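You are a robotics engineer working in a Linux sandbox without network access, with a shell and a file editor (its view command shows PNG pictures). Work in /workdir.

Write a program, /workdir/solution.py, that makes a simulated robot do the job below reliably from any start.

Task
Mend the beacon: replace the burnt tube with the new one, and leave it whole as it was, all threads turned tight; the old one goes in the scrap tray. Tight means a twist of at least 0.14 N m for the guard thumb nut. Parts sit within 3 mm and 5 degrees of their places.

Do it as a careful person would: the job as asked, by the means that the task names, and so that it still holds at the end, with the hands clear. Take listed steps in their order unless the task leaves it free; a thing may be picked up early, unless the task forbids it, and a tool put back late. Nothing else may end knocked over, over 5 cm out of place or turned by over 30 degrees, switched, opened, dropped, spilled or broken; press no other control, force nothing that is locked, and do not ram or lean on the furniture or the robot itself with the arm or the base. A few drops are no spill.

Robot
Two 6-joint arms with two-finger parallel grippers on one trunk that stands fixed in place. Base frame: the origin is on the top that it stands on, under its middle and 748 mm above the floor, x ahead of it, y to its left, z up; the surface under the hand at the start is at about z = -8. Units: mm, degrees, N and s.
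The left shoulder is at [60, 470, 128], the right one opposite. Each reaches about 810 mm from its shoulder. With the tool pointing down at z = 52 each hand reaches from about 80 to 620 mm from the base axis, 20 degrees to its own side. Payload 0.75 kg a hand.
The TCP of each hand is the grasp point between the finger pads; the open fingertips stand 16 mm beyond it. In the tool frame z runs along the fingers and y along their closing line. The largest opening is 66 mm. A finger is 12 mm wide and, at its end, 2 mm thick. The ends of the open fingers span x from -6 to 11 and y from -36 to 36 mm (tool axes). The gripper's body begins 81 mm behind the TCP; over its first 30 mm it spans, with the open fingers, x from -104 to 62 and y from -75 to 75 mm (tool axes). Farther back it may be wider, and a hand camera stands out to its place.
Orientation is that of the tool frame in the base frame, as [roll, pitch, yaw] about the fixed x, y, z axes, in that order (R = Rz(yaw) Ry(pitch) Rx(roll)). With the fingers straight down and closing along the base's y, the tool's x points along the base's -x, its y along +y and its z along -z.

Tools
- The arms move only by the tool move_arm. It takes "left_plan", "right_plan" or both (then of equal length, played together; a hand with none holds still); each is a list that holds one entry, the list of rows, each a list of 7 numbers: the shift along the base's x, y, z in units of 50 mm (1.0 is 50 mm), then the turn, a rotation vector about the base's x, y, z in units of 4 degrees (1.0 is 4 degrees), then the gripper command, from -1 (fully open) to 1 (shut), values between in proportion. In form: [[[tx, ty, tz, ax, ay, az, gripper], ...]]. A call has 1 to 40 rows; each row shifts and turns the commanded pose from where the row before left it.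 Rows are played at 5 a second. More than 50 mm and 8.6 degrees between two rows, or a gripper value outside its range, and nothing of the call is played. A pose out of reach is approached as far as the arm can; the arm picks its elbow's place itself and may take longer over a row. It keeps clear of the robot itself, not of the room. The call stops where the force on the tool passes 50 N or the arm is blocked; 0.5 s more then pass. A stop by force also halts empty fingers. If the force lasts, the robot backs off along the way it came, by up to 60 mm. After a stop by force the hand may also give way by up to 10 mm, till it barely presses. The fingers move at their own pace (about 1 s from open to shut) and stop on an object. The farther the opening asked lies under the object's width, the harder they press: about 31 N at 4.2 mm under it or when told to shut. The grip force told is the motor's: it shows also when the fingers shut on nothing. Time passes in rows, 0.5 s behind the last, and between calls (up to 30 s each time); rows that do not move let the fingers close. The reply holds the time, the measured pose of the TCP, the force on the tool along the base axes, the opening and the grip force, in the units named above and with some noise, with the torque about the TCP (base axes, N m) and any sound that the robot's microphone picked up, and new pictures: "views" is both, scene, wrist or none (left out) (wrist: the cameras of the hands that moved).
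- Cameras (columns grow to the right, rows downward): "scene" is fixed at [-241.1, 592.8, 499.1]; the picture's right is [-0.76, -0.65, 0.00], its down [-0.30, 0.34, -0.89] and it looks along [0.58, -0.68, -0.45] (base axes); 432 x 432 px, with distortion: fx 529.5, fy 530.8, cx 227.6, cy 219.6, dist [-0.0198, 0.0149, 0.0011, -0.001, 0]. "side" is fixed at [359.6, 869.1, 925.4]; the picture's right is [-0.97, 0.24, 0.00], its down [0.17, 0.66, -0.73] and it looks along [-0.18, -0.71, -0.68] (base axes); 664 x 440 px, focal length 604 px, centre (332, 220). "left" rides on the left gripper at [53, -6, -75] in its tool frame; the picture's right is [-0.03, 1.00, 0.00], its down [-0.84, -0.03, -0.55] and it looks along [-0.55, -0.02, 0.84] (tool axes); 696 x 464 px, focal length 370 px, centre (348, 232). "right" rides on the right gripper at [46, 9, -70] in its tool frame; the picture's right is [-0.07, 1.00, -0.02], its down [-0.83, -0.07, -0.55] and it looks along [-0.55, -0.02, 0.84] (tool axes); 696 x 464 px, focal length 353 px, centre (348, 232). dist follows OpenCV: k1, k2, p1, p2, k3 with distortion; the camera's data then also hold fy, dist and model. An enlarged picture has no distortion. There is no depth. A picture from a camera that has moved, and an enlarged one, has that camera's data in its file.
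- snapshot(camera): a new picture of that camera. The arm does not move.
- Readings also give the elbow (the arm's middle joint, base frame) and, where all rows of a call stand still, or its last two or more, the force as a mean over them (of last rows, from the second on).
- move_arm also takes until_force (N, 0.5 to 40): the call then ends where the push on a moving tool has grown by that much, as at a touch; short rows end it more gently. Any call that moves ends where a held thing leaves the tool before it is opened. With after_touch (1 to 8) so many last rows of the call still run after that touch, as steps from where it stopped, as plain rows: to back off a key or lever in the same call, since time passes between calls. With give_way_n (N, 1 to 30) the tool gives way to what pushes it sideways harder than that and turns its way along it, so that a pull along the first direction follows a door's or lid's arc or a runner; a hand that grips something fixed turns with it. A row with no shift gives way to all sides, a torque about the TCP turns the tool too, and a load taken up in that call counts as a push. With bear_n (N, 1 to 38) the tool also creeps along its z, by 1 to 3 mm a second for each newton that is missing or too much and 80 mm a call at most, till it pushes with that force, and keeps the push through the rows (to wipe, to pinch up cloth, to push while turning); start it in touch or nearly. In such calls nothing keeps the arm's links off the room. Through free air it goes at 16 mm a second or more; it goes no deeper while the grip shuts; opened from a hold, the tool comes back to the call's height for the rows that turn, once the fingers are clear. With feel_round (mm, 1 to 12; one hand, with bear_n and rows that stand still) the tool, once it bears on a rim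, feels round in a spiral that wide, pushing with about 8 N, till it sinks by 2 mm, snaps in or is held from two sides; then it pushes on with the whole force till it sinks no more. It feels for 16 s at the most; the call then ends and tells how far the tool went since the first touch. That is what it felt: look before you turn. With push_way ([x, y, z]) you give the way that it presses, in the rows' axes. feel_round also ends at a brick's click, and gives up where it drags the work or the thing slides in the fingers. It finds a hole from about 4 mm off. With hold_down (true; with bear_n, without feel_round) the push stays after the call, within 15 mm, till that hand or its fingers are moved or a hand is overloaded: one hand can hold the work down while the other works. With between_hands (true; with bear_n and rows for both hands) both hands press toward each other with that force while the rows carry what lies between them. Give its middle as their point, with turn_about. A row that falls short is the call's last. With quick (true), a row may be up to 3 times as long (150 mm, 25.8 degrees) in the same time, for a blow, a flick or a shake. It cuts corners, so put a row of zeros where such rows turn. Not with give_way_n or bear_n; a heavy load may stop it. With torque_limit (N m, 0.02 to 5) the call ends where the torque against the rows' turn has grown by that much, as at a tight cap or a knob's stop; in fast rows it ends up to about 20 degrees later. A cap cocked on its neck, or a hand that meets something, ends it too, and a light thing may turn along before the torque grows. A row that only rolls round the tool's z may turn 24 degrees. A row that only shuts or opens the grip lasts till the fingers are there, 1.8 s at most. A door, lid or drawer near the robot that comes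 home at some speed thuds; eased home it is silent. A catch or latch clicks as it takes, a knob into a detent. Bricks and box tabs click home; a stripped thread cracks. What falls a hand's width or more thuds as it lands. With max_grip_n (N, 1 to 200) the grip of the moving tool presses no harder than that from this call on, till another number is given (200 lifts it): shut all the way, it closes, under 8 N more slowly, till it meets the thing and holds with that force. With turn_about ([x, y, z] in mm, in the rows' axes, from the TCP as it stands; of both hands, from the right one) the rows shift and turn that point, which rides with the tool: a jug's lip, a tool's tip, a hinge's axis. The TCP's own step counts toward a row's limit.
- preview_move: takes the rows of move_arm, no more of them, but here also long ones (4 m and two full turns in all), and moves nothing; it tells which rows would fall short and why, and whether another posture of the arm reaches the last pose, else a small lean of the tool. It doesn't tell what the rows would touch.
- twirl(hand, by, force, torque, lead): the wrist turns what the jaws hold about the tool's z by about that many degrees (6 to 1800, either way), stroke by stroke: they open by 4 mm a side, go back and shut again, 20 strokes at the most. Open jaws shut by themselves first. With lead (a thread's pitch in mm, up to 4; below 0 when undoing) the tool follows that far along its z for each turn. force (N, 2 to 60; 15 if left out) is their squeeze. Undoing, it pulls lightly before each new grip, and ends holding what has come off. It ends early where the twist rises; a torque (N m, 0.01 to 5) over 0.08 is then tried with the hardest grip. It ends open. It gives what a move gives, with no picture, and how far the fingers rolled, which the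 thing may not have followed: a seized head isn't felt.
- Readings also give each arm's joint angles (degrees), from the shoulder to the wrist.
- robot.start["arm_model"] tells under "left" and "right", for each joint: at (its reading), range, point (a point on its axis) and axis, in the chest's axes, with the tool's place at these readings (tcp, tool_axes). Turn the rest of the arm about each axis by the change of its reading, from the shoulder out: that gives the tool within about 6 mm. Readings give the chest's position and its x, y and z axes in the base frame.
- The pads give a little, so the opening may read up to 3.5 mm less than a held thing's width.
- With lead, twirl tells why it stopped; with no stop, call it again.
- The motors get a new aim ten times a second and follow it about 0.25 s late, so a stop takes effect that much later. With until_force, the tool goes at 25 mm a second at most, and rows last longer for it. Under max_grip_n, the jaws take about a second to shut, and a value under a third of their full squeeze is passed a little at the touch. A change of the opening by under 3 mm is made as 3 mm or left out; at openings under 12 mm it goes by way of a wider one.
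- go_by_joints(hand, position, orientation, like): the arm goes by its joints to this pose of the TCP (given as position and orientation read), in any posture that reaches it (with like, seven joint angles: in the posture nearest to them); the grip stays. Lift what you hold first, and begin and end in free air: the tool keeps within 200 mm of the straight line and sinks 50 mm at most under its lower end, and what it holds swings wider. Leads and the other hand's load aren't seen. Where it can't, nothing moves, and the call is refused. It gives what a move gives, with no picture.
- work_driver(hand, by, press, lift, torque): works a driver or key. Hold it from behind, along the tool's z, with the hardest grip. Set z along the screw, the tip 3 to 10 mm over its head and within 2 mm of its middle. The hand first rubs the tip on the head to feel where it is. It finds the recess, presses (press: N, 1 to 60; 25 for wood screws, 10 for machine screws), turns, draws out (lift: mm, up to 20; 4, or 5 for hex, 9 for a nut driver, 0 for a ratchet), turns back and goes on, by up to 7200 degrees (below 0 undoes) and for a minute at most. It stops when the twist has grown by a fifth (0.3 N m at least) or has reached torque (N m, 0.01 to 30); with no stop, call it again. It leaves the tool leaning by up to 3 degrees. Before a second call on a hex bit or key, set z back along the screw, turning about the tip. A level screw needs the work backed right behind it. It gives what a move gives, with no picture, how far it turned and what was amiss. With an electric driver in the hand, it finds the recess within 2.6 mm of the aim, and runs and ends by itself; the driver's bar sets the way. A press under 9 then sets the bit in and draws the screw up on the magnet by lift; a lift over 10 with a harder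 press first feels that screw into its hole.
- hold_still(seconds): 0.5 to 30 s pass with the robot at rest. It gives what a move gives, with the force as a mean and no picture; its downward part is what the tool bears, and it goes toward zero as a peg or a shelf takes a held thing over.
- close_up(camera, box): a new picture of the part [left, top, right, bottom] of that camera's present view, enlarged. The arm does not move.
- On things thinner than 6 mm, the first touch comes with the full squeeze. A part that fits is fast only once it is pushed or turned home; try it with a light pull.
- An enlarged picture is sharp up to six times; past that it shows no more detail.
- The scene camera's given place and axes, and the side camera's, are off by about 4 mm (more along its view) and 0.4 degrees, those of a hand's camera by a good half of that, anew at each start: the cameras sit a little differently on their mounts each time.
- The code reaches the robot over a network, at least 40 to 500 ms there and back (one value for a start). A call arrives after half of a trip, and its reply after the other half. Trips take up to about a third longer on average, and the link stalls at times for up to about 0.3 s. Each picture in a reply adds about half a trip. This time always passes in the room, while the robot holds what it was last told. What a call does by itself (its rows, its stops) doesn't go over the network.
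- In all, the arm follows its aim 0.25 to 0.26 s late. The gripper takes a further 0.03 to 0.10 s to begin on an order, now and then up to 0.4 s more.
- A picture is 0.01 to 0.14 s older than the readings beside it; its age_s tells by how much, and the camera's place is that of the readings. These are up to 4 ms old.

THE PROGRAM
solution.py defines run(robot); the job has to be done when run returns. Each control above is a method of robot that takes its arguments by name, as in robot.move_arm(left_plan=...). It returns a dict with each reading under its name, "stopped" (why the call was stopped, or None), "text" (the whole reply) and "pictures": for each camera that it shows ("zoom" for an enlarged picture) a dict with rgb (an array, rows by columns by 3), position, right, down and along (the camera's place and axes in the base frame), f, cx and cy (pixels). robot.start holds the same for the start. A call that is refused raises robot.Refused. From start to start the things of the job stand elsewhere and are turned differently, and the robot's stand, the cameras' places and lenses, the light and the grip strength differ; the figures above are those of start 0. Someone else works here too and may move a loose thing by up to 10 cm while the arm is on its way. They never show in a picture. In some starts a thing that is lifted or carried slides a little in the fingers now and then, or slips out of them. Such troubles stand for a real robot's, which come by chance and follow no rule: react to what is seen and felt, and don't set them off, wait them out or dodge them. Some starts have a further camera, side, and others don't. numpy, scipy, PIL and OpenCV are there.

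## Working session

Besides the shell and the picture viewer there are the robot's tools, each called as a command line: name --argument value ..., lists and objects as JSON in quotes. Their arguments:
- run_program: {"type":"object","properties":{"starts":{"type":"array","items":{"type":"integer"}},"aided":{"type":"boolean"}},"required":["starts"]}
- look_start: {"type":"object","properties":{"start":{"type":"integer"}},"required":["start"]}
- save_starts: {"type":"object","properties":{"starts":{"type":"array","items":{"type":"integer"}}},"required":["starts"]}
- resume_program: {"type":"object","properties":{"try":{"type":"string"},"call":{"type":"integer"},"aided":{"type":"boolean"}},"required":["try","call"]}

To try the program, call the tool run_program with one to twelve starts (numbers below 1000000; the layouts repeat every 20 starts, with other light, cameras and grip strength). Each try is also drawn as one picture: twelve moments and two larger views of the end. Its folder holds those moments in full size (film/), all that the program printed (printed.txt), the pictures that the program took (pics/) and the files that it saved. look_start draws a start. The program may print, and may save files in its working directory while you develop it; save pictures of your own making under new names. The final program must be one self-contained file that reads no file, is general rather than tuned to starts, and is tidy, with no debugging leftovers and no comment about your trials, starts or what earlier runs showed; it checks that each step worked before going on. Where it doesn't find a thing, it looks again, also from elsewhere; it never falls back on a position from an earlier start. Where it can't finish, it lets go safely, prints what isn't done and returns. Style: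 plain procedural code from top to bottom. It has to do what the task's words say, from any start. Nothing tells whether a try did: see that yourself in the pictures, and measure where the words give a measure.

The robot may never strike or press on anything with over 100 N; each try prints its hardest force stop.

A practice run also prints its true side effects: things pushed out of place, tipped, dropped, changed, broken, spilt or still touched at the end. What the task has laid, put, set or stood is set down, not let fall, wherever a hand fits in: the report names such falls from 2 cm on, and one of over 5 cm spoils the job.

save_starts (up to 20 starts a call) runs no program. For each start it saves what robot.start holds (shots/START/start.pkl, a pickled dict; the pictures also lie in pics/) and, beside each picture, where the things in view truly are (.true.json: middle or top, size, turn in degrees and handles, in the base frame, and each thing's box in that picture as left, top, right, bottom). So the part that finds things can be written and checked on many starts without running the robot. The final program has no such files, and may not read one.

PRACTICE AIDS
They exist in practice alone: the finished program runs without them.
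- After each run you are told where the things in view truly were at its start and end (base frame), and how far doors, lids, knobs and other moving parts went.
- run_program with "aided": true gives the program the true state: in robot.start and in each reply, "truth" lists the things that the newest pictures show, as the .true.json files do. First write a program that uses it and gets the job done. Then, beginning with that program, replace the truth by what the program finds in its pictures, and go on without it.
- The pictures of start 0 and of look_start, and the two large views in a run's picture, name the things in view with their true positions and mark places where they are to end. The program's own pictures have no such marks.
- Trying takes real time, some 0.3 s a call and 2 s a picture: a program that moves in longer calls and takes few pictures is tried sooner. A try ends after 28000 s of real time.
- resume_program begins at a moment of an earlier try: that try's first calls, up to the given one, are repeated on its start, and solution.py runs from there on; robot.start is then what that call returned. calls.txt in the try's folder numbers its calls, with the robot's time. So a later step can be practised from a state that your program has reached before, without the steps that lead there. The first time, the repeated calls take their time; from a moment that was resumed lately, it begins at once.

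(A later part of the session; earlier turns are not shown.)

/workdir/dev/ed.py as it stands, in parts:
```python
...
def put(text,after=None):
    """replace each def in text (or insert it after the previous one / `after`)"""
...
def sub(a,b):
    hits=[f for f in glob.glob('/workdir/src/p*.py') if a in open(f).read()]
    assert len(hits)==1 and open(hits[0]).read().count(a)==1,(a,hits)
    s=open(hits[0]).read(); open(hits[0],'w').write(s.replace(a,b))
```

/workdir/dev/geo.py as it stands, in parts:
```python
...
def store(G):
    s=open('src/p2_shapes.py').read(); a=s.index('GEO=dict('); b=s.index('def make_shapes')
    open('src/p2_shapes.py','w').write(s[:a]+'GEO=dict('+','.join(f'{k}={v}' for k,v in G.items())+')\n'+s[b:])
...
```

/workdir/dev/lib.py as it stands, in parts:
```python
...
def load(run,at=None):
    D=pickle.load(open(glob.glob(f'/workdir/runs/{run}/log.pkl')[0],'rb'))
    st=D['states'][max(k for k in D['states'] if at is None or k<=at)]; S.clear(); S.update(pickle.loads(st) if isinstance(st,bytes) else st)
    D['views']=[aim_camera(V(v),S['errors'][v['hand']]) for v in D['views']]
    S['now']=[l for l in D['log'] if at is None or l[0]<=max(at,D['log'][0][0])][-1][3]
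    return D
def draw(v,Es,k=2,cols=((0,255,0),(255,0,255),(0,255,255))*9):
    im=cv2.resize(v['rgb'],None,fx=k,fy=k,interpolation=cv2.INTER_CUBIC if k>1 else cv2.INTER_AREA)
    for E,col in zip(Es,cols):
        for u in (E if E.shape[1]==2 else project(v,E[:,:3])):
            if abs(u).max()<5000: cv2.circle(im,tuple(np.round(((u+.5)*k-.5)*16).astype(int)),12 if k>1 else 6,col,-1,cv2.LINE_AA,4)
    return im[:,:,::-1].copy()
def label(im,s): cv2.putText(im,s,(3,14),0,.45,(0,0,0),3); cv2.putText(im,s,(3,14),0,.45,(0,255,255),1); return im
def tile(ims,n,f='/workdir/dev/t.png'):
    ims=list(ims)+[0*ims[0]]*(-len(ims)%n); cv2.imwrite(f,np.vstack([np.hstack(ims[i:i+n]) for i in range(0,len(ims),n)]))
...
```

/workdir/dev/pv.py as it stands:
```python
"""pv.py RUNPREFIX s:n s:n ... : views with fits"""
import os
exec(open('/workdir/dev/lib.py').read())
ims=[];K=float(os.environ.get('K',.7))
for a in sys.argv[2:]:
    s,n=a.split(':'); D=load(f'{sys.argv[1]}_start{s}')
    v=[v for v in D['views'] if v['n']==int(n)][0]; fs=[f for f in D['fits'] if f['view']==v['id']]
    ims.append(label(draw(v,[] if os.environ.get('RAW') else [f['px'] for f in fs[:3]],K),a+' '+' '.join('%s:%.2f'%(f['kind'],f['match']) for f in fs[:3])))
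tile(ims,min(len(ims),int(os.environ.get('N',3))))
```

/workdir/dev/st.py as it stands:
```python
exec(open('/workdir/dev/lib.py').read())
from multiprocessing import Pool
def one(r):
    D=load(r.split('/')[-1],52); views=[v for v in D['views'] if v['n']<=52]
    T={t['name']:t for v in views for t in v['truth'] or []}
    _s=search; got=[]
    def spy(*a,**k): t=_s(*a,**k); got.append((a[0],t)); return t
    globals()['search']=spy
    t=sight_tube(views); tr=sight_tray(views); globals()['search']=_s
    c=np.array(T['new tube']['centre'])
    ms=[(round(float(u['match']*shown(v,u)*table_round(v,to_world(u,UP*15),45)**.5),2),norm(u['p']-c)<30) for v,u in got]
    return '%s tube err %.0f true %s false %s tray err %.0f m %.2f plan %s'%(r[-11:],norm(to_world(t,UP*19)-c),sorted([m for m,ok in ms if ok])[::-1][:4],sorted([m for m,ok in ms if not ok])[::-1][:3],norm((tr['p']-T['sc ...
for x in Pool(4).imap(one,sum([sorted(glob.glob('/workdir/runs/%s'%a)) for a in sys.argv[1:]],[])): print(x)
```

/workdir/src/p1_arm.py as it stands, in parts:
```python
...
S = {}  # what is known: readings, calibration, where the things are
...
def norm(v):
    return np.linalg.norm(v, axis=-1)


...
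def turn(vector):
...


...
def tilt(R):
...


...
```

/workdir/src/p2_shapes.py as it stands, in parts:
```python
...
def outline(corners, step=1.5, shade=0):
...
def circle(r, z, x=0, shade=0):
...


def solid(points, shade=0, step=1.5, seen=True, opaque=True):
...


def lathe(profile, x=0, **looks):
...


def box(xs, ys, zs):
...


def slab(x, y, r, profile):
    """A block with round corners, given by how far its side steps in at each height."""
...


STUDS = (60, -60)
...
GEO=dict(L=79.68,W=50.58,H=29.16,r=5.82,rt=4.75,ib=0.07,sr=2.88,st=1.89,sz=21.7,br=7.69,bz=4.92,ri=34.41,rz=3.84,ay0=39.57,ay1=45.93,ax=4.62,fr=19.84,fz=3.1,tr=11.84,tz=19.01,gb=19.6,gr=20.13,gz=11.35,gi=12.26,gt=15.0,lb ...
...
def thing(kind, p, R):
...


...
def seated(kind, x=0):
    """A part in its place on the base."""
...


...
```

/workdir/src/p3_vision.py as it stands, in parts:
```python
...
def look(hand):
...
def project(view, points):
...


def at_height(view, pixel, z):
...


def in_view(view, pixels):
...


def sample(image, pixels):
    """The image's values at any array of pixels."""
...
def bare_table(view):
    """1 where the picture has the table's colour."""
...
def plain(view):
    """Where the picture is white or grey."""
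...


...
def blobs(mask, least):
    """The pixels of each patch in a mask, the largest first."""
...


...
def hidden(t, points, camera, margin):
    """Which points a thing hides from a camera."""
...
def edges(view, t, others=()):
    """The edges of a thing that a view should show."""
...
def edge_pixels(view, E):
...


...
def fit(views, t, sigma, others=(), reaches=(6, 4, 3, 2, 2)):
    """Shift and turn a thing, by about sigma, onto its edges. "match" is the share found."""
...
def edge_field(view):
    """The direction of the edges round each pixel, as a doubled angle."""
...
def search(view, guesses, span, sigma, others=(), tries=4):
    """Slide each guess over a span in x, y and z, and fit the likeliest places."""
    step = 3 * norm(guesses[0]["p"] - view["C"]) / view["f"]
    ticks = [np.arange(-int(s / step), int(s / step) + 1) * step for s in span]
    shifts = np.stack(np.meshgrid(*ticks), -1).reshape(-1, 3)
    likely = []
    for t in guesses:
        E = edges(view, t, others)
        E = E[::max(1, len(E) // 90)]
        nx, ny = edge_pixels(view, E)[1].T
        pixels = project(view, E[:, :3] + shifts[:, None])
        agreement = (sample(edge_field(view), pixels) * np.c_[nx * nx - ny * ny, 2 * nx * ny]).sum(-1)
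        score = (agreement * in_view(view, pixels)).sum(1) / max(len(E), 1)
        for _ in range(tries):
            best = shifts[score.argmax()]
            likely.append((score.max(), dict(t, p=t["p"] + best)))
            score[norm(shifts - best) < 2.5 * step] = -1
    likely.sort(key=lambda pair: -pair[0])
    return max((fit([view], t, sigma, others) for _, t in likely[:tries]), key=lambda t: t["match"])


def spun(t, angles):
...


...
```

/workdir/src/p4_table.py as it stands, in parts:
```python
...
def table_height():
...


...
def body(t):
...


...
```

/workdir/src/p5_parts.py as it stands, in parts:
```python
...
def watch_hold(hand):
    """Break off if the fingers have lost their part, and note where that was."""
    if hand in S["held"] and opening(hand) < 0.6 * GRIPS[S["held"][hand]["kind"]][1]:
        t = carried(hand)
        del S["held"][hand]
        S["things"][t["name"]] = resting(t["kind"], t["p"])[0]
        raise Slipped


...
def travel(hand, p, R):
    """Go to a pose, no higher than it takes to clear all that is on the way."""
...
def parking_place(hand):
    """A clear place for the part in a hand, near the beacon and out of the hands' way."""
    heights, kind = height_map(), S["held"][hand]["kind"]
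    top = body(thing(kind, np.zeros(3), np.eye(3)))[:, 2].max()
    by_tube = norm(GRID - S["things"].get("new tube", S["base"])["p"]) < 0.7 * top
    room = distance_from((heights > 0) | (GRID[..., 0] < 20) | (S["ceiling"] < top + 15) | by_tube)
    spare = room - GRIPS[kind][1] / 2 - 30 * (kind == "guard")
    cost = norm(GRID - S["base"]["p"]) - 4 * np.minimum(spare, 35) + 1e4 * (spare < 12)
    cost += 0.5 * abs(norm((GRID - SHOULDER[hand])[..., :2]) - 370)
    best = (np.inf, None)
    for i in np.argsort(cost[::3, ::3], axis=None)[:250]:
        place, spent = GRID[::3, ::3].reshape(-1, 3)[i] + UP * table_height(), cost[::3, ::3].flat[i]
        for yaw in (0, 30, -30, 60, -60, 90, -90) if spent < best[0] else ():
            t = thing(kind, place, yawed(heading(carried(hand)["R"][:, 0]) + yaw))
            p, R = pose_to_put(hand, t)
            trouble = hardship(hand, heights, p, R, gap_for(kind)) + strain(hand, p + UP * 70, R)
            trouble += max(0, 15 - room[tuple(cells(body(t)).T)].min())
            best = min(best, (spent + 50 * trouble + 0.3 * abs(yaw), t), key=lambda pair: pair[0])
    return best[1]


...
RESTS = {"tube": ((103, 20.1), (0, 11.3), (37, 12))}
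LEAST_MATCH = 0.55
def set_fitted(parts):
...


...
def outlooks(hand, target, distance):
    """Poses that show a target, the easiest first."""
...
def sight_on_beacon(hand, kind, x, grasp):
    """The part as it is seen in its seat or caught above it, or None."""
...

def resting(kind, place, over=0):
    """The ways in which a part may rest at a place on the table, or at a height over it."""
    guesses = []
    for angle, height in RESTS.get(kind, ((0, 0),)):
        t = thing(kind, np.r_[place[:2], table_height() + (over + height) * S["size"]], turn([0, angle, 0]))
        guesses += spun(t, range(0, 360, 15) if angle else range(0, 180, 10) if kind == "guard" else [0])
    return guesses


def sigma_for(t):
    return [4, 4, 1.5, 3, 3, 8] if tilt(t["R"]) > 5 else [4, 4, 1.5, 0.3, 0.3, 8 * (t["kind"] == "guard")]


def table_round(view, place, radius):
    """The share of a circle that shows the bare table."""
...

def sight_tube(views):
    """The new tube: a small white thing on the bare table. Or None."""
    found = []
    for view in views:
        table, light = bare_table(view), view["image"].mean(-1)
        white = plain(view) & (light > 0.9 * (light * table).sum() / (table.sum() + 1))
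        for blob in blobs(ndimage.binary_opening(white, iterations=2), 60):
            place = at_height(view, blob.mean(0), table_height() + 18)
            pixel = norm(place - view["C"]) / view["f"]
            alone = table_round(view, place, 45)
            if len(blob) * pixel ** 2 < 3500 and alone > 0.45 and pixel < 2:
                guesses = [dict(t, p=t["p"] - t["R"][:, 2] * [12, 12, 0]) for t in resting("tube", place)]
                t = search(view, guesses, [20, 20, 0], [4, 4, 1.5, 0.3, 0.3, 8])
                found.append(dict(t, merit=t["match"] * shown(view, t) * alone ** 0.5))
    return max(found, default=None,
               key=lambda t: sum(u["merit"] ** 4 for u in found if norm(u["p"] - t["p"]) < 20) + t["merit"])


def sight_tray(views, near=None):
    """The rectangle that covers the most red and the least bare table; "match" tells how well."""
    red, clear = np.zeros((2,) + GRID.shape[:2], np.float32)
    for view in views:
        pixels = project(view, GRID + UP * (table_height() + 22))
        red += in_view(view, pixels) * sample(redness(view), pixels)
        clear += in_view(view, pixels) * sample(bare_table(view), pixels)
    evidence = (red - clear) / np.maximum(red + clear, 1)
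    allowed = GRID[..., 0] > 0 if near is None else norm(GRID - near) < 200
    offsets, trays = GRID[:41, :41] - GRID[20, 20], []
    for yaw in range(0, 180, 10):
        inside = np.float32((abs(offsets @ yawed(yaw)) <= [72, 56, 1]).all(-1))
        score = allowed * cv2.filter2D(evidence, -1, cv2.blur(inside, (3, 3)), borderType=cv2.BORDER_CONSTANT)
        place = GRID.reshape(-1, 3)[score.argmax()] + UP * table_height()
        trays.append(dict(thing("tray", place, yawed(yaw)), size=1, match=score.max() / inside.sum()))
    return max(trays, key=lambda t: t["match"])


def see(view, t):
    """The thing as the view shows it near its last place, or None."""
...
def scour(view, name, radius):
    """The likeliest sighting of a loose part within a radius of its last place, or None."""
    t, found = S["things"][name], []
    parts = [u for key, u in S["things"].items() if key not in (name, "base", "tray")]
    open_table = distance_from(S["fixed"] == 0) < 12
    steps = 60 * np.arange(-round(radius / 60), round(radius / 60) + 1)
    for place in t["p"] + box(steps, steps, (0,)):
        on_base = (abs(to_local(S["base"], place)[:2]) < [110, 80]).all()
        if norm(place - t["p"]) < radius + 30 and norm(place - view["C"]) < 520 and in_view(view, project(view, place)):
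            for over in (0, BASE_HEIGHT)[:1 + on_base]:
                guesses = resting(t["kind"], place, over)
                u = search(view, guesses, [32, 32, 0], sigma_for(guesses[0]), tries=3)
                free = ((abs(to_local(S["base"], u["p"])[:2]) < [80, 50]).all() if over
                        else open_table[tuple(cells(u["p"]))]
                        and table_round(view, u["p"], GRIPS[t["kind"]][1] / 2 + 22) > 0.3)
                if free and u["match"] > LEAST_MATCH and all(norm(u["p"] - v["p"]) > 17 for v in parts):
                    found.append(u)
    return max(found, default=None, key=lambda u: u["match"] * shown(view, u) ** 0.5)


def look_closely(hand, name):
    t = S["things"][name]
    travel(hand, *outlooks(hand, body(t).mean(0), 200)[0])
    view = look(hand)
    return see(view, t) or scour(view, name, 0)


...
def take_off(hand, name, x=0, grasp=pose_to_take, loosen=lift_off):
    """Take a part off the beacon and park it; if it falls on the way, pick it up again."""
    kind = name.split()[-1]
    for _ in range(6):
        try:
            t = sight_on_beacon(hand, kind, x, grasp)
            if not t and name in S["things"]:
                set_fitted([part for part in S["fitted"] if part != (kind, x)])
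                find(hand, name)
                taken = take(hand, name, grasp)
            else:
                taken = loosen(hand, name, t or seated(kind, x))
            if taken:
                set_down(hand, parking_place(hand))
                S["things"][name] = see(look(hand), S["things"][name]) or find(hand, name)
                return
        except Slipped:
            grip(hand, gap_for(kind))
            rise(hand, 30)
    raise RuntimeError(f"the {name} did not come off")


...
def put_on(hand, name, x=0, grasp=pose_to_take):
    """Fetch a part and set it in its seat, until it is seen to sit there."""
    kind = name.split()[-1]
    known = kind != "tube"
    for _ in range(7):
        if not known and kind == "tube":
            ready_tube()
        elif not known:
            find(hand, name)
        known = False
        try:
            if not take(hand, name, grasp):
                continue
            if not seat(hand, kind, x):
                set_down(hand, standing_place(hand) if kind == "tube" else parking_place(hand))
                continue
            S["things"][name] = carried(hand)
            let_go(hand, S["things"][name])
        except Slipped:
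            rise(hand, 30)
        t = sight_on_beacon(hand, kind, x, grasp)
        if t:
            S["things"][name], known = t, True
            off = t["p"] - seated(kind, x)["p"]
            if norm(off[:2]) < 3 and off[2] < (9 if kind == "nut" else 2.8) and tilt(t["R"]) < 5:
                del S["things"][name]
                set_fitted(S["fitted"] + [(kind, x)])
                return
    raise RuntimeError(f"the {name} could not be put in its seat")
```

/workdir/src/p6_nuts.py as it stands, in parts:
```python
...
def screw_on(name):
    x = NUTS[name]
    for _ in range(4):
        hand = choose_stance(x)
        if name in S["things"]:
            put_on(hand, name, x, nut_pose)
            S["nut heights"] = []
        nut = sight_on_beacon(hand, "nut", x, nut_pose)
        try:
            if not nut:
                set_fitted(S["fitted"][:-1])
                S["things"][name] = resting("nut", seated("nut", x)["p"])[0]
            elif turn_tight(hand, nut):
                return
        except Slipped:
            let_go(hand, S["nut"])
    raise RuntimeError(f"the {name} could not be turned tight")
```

```bash
cd /workdir && cat > dev/st2.py <<'E'
exec(open('/workdir/dev/lib.py').read())
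ims=[]
for r in sys.argv[1:]:
    D=load(r,52); views=[v for v in D['views'] if v['n']<=52]
    print(r,[(v['n'],t['centre'],t.get('tilt')) for v in views[::5] for t in v['truth'] if t['name']=='new tube'])
    c=np.array([t['centre'] for v in views for t in v['truth'] if t['name']=='new tube'][-1]); k=0
    for v in views:
        u=project(v,c)
        if in_view(v,u) and not hidden(v['fingers'],c[None],v['C'],0)[0] and k<7:
            k+=1
            _s=search; got=[]
            def search(*a,**kk): t=_s(*a,**kk); got.append(t); return t
            sight_tube([v]); search=_s
            got=[t for t in got if norm(t['p']-c)<50]
            im=draw(v,[edges(v,t) for t in got],3); im=cv2.getRectSubPix(im,(200,200),tuple(float(x*3) for x in u))
            ims.append(label(im,'%d '%v['n']+' '.join('%.2f/%.2f'%(t['match'],table_round(v,c,45)) for t in got)))
    ims+=[0*ims[0]]*(7-k)
tile(ims,7)
E
python dev/st2.py 034_start15 034_start19 034_start6 030_start2 030_start5
```

```text
034_start15 [(4, [26.0, 241.0, 11.0], 103), (14, [26.0, 241.0, 11.0], 103), (24, [26.0, 241.0, 11.0], 103), (35, [26.0, 241.0, 11.0], 103), (48, [26.0, 241.0, 11.0], 103)]
034_start19 [(4, [317.0, 387.0, 13.0], 103), (14, [317.0, 387.0, 13.0], 103), (24, [317.0, 387.0, 13.0], 103), (35, [317.0, 387.0, 13.0], 103), (48, [317.0, 387.0, 13.0], 103)]
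034_start6 [(4, [351.0, 322.0, 12.0], 103), (14, [351.0, 322.0, 12.0], 103), (24, [351.0, 322.0, 12.0], 103), (35, [351.0, 322.0, 12.0], 103), (48, [351.0, 322.0, 12.0], 103)]
030_start2 [(4, [436.0, 444.0, 13.0], 103), (14, [436.0, 444.0, 13.0], 103), (24, [436.0, 444.0, 13.0], 103), (35, [436.0, 444.0, 13.0], 103), (48, [436.0, 444.0, 13.0], 103)]
030_start5 [(4, [408.0, 134.0, 8.0], 103), (14, [408.0, 134.0, 8.0], 103), (24, [408.0, 134.0, 8.0], 103), (35, [408.0, 134.0, 8.0], 103), (48, [408.0, 134.0, 8.0], 103)]
```

View /workdir/dev/t.png

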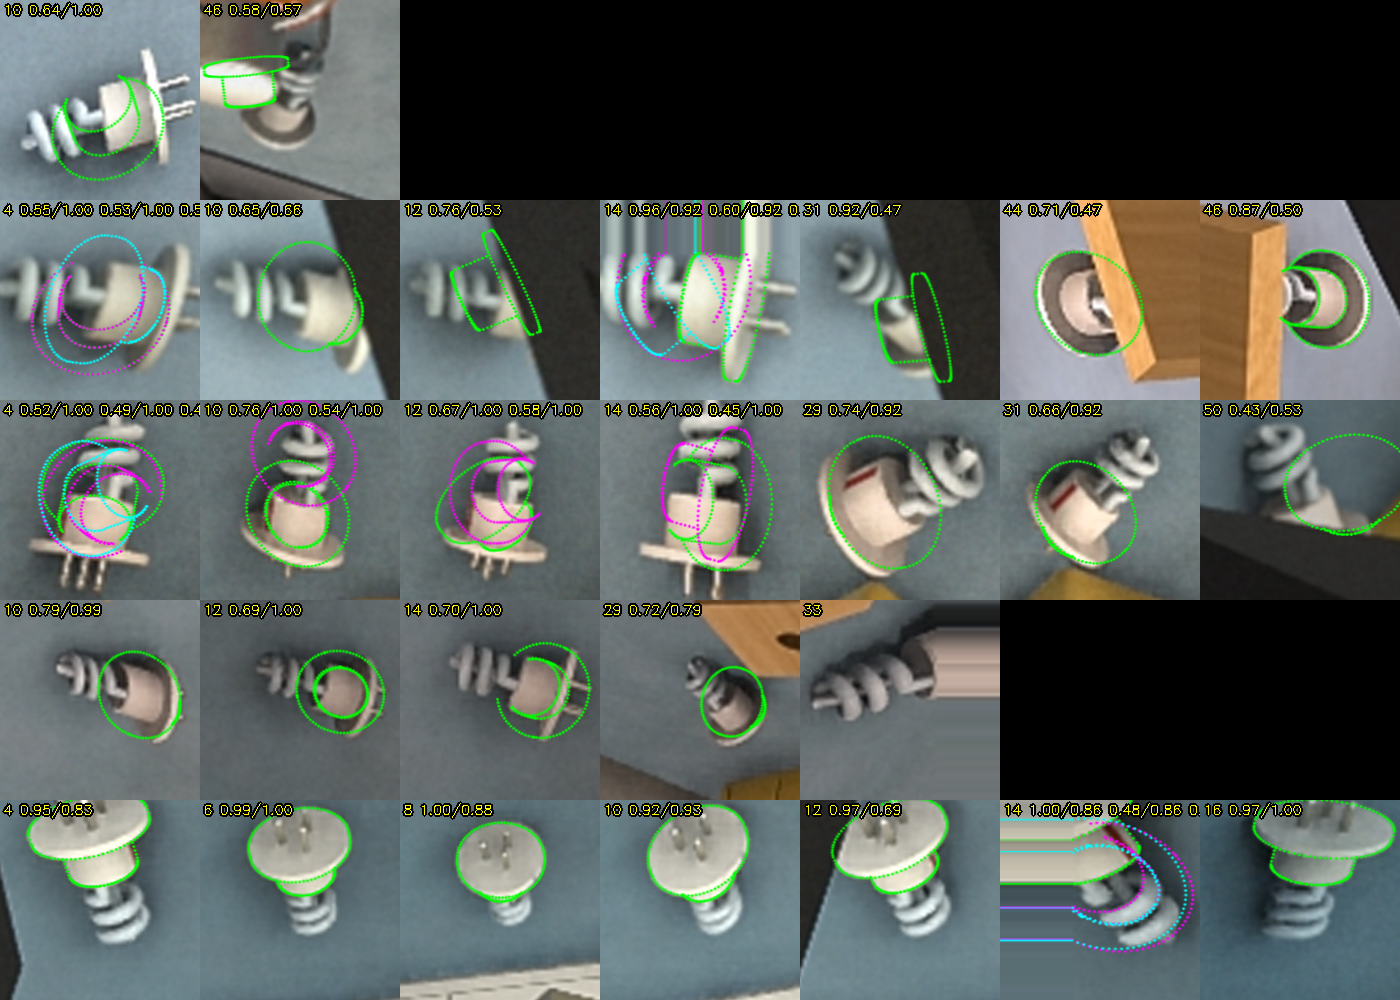

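```bash
cd /workdir && python - <<'E'
exec(open('/workdir/dev/lib.py').read())
for r,n,p,yaw in (('034_start15',10,[27.7,260.1,14.7],105.5),):
    D=load(r,52); v=[v for v in D['views'] if v['n']==n][0]
    f=[f for f in D['fits'] if f['n']==104][0]
    t=thing('tube',f['p'],f['R']); u=fit([v],t,[4,4,1.5,.3,.3,8]); print(u['match'],u['p'],t['p'],t['R'][:,2])
    table, light = bare_table(v), v["image"].mean(-1)
    white = plain(v) & (light > 0.9 * (light * table).sum() / (table.sum() + 1))
    for blob in blobs(ndimage.binary_opening(white, iterations=2), 60):
        place = at_height(v, blob.mean(0), table_height() + 18)
        if norm(place-t['p'])<60:
            print(place,len(blob))
            G=resting('tube',place); g=min(G,key=lambda g:norm(g['R'][:,2]-t['R'][:,2])); print(g['p'],g['R'][:,2])
            g=dict(g,p=g['p']-g['R'][:,2]*[12,12,0]); print(search(v,[g],[20,20,0],[4,4,1.5,.3,.3,8])['match'])
            def sc(t):
                E=edges(v,t); E=E[::max(1,len(E)//90)]; nx,ny=edge_pixels(v,E)[1].T
                sh=box(np.arange(-21,22,3),np.arange(-21,22,3),(0,))
                return (sample(edge_field(v),project(v,E[:,:3]+sh[:,None]))*np.c_[nx*nx-ny*ny,2*nx*ny]).sum(-1).mean(1).max()
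            print(sc(g),sc(u)); print(np.array([sc(dict(g,p=g['p']-g['R'][:,2]*[12,12,0])) for g in G]))
E
```

```text
0.8342857142857143 [ 27.6  260.79  14.85] [ 27.67 260.12  14.73] [ 0.27 -0.94 -0.23]
[ 29.63 254.49  12.12] 549
[ 29.63 254.49  14.08] [ 0.25 -0.94 -0.22]
0.8285714285714286
0.36499003584874135 0.38962860220932566
[0.14 0.18 0.2  0.25 0.29 0.25 0.32 0.36 0.33 0.3  0.31 0.26 0.24 0.22 0.18 0.15 0.15 0.16 0.17 0.36 0.2  0.13 0.13 0.15 0.35 0.33 0.32 0.26 0.26 0.27 0.27 0.33 0.34 0.34 0.32 0.3  0.32 0.35 0.36
 0.37 0.35 0.37 0.34 0.34 0.34 0.33 0.34 0.36 0.35]
```

```bash
cd /workdir && python - <<'E'
import sys,re; sys.path.insert(0,'dev')
from ed import *
put('''def resting(kind, place, over=0):
    """For each way in which a part can rest on the table, or at a height over it: guesses of it round a place."""
    ways = []
    for angle, height in RESTS.get(kind, ((0, 0),)):
        t = thing(kind, np.r_[place[:2], table_height() + (over + height) * S["size"]], turn([0, angle, 0]))
        guesses = spun(t, range(0, 360, 15) if angle else range(0, 180, 10) if kind == "guard" else [0])
        ways.append([dict(u, p=u["p"] - (body(u).mean(0) - u["p"]) * [0.7, 0.7, 0]) for u in guesses])
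    return ways


def search_rests(view, kind, place, span, over=0):
    """The best fit of a part that rests in any way near a place."""
    return best_match(search(view, guesses, [span, span, 0], sigma_for(guesses[0]))
                      for guesses in resting(kind, place, over))''')
put('''def best_match(things):
    return max(filter(None, things), default=None, key=lambda t: t["match"])''',after='fit')
sub('''return max((fit([view], t, sigma, others) for _, t in likely[:tries]), key=lambda t: t["match"])''','''return best_match(fit([view], t, sigma, others) for _, t in likely[:tries])''')
sub('''return max(trays, key=lambda t: t["match"])''','return best_match(trays)')
sub('''                guesses = [dict(t, p=t["p"] - t["R"][:, 2] * [12, 12, 0]) for t in resting("tube", place)]
                t = search(view, guesses, [20, 20, 0], [4, 4, 1.5, 0.3, 0.3, 8])
''','''                t = search_rests(view, "tube", place, 20)
''')
sub('''                guesses = resting(t["kind"], place, over)
                u = search(view, guesses, [32, 32, 0], sigma_for(guesses[0]), tries=3)
''','''                u = search_rests(view, t["kind"], place, 32, over)
''')
sub('resting(t["kind"], t["p"])[0]','resting(t["kind"], t["p"])[0][0]')
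sub('resting("nut", seated("nut", x)["p"])[0]','resting("nut", seated("nut", x)["p"])[0][0]')
put('''def look_closely(hand, name):
    t = S["things"][name]
    travel(hand, *outlooks(hand, body(t).mean(0), 200)[0])
    view = look(hand)
    seen = best_match([see(view, t), scour(view, name, 0)])
    return seen if seen and seen["match"] > LEAST_MATCH + 0.1 * (t["kind"] == "tube") else None''')
sub('''        t = sight_on_beacon(hand, kind, x, grasp)
        if t:
            S["things"][name], known = t, True
            off = t["p"] - seated(kind, x)["p"]
            if norm(off[:2]) < 3 and off[2] < (9 if kind == "nut" else 2.8) and tilt(t["R"]) < 5:
                del S["things"][name]
                set_fitted(S["fitted"] + [(kind, x)])
                return
''','''        set_fitted(S["fitted"] + [(kind, x)])
        t = sight_on_beacon(hand, kind, x, grasp)
        if t:
            S["things"][name], known = t, True
            off = t["p"] - seated(kind, x)["p"]
            if norm(off[:2]) < 3 and off[2] < (9 if kind == "nut" else 2.8) and tilt(t["R"]) < 5:
                del S["things"][name]
                return
        set_fitted(S["fitted"][:-1])
''')
# plain constants for the shapes
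s=open('src/p2_shapes.py').read()
a,b=s.index('#GEO'),s.index('#END\n')+5
s=s[:a]+'''GUARD_RIM = circle(38.95, 2.4)
GUARD_TABS = outline([[71.7, 10.7, 2.4], [-71.7, 10.7, 2.4], [-71.7, -10.7, 2.4], [71.7, -10.7, 2.4]], 2)
ARROW = outline([[0, -39.6, 0], [-4.6, -45.9, 0], [4.6, -45.9, 0]], 1, 1)
SHAPES = {
    "base": ([slab(79.7, 50.6, 5.8, [(4.75, 0), (1.4, -1.4), (0, -4.75), (0.1, -26.2), (1, -28.3)])]
             + [lathe([(2.9, 4.9), (2.9, 20.4), (1.9, 21.7)], x, shade=1) for x in STUDS]
             + [lathe([(7.7, 0), (7.7, 4.9)], x, shade=-1) for x in STUDS],
             [circle(34.4, 3.85, shade=-1), ARROW]),
    "tube": ([lathe([(19.85, 0), (19.85, 3.1)]),
              lathe([(11.85, 3.1), (11.85, 18.2), (11.05, 19)]),
              lathe([(5, 19), (9.5, 26), (9.5, 47), (3, 50)], seen=False)],
             [circle(11.45, 18.6)]),
    "ring": ([lathe([(19.6, 0), (20.15, 11.35), (12.25, 15)])], [circle(20.15, 11.35), circle(12.25, 15)]),
    "lens": ([lathe([(22.7, 0), (23.15, 5), (23.15, 56.5), (20.6, 60.15)])], []),
    "dome": ([lathe([(32.9, 4.6), (32.9, 4.7)]),
              lathe([(27.15, 4.7), (27.15, 62.6), (23.2, 70), (8, 74.5)])], []),
    "guard": ([lathe([(11.35, 76.4), (11.35, 91.4), (10.35, 92.4)]),
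               lathe([(35, 3), (35, 70), (20, 80)], seen=False, opaque=False),
               lathe([(38.95, 0), (38.95, 2.4)], seen=False),
               solid(box((-71.7, 71.7), (-10.7, 10.7), (0, 2.4)), seen=False)],
              [GUARD_RIM[abs(GUARD_RIM[:, 1]) > 9.3], GUARD_TABS[abs(GUARD_TABS[:, 0]) > 38],
               circle(28.3, 2.4), circle(10.95, 92)] + [circle(3.4, 2.4, x) for x in STUDS]),
    "nut": ([lathe([(10.35, 2.5), (10.35, 13.3)], step=1)], [circle(10.35, 13.3), circle(3.2, 13.3)]),
    "tray": ([solid(box((-75, 75), (-59, 59), (0, 39)))], []),
}
'''+s[b:]
open('src/p2_shapes.py','w').write(s)
E
python dev/undef.py; time python dev/st.py '034_start1[59]' '034_start[67]' '030_start2'; python dev/build.py
```

```text
unused ['run']
long lines 0
034_start15 tube err 7 true [0.89, 0.7, 0.65, 0.33] false [0.58, 0.52, 0.49] tray err 4 m 0.95 plan {'left': 90, 'right': -85}
034_start19 tube err 1 true [0.82, 0.67, 0.64, 0.59] false [0.64, 0.57, 0.55] tray err 5 m 0.99 plan {'left': 85, 'right': -85}
/034_start6 tube err 3 true [0.95, 0.95, 0.93, 0.83] false [0.56, 0.53, 0.49] tray err 1 m 0.87 plan {'left': 85, 'right': -90}
/034_start7 tube err 2 true [0.85, 0.64, 0.62, 0.58] false [0.57, 0.55, 0.52] tray err 4 m 0.92 plan {'left': 85, 'right': -75}
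/030_start2 tube err 17 true [0.79, 0.68, 0.68, 0.65] false [0.61, 0.58, 0.47] tray err 11 m 0.97 plan {'left': 75, 'right': -105}
2041 lines
real	0m26.553s
user	0m50.239s
sys	0m0.826s
```

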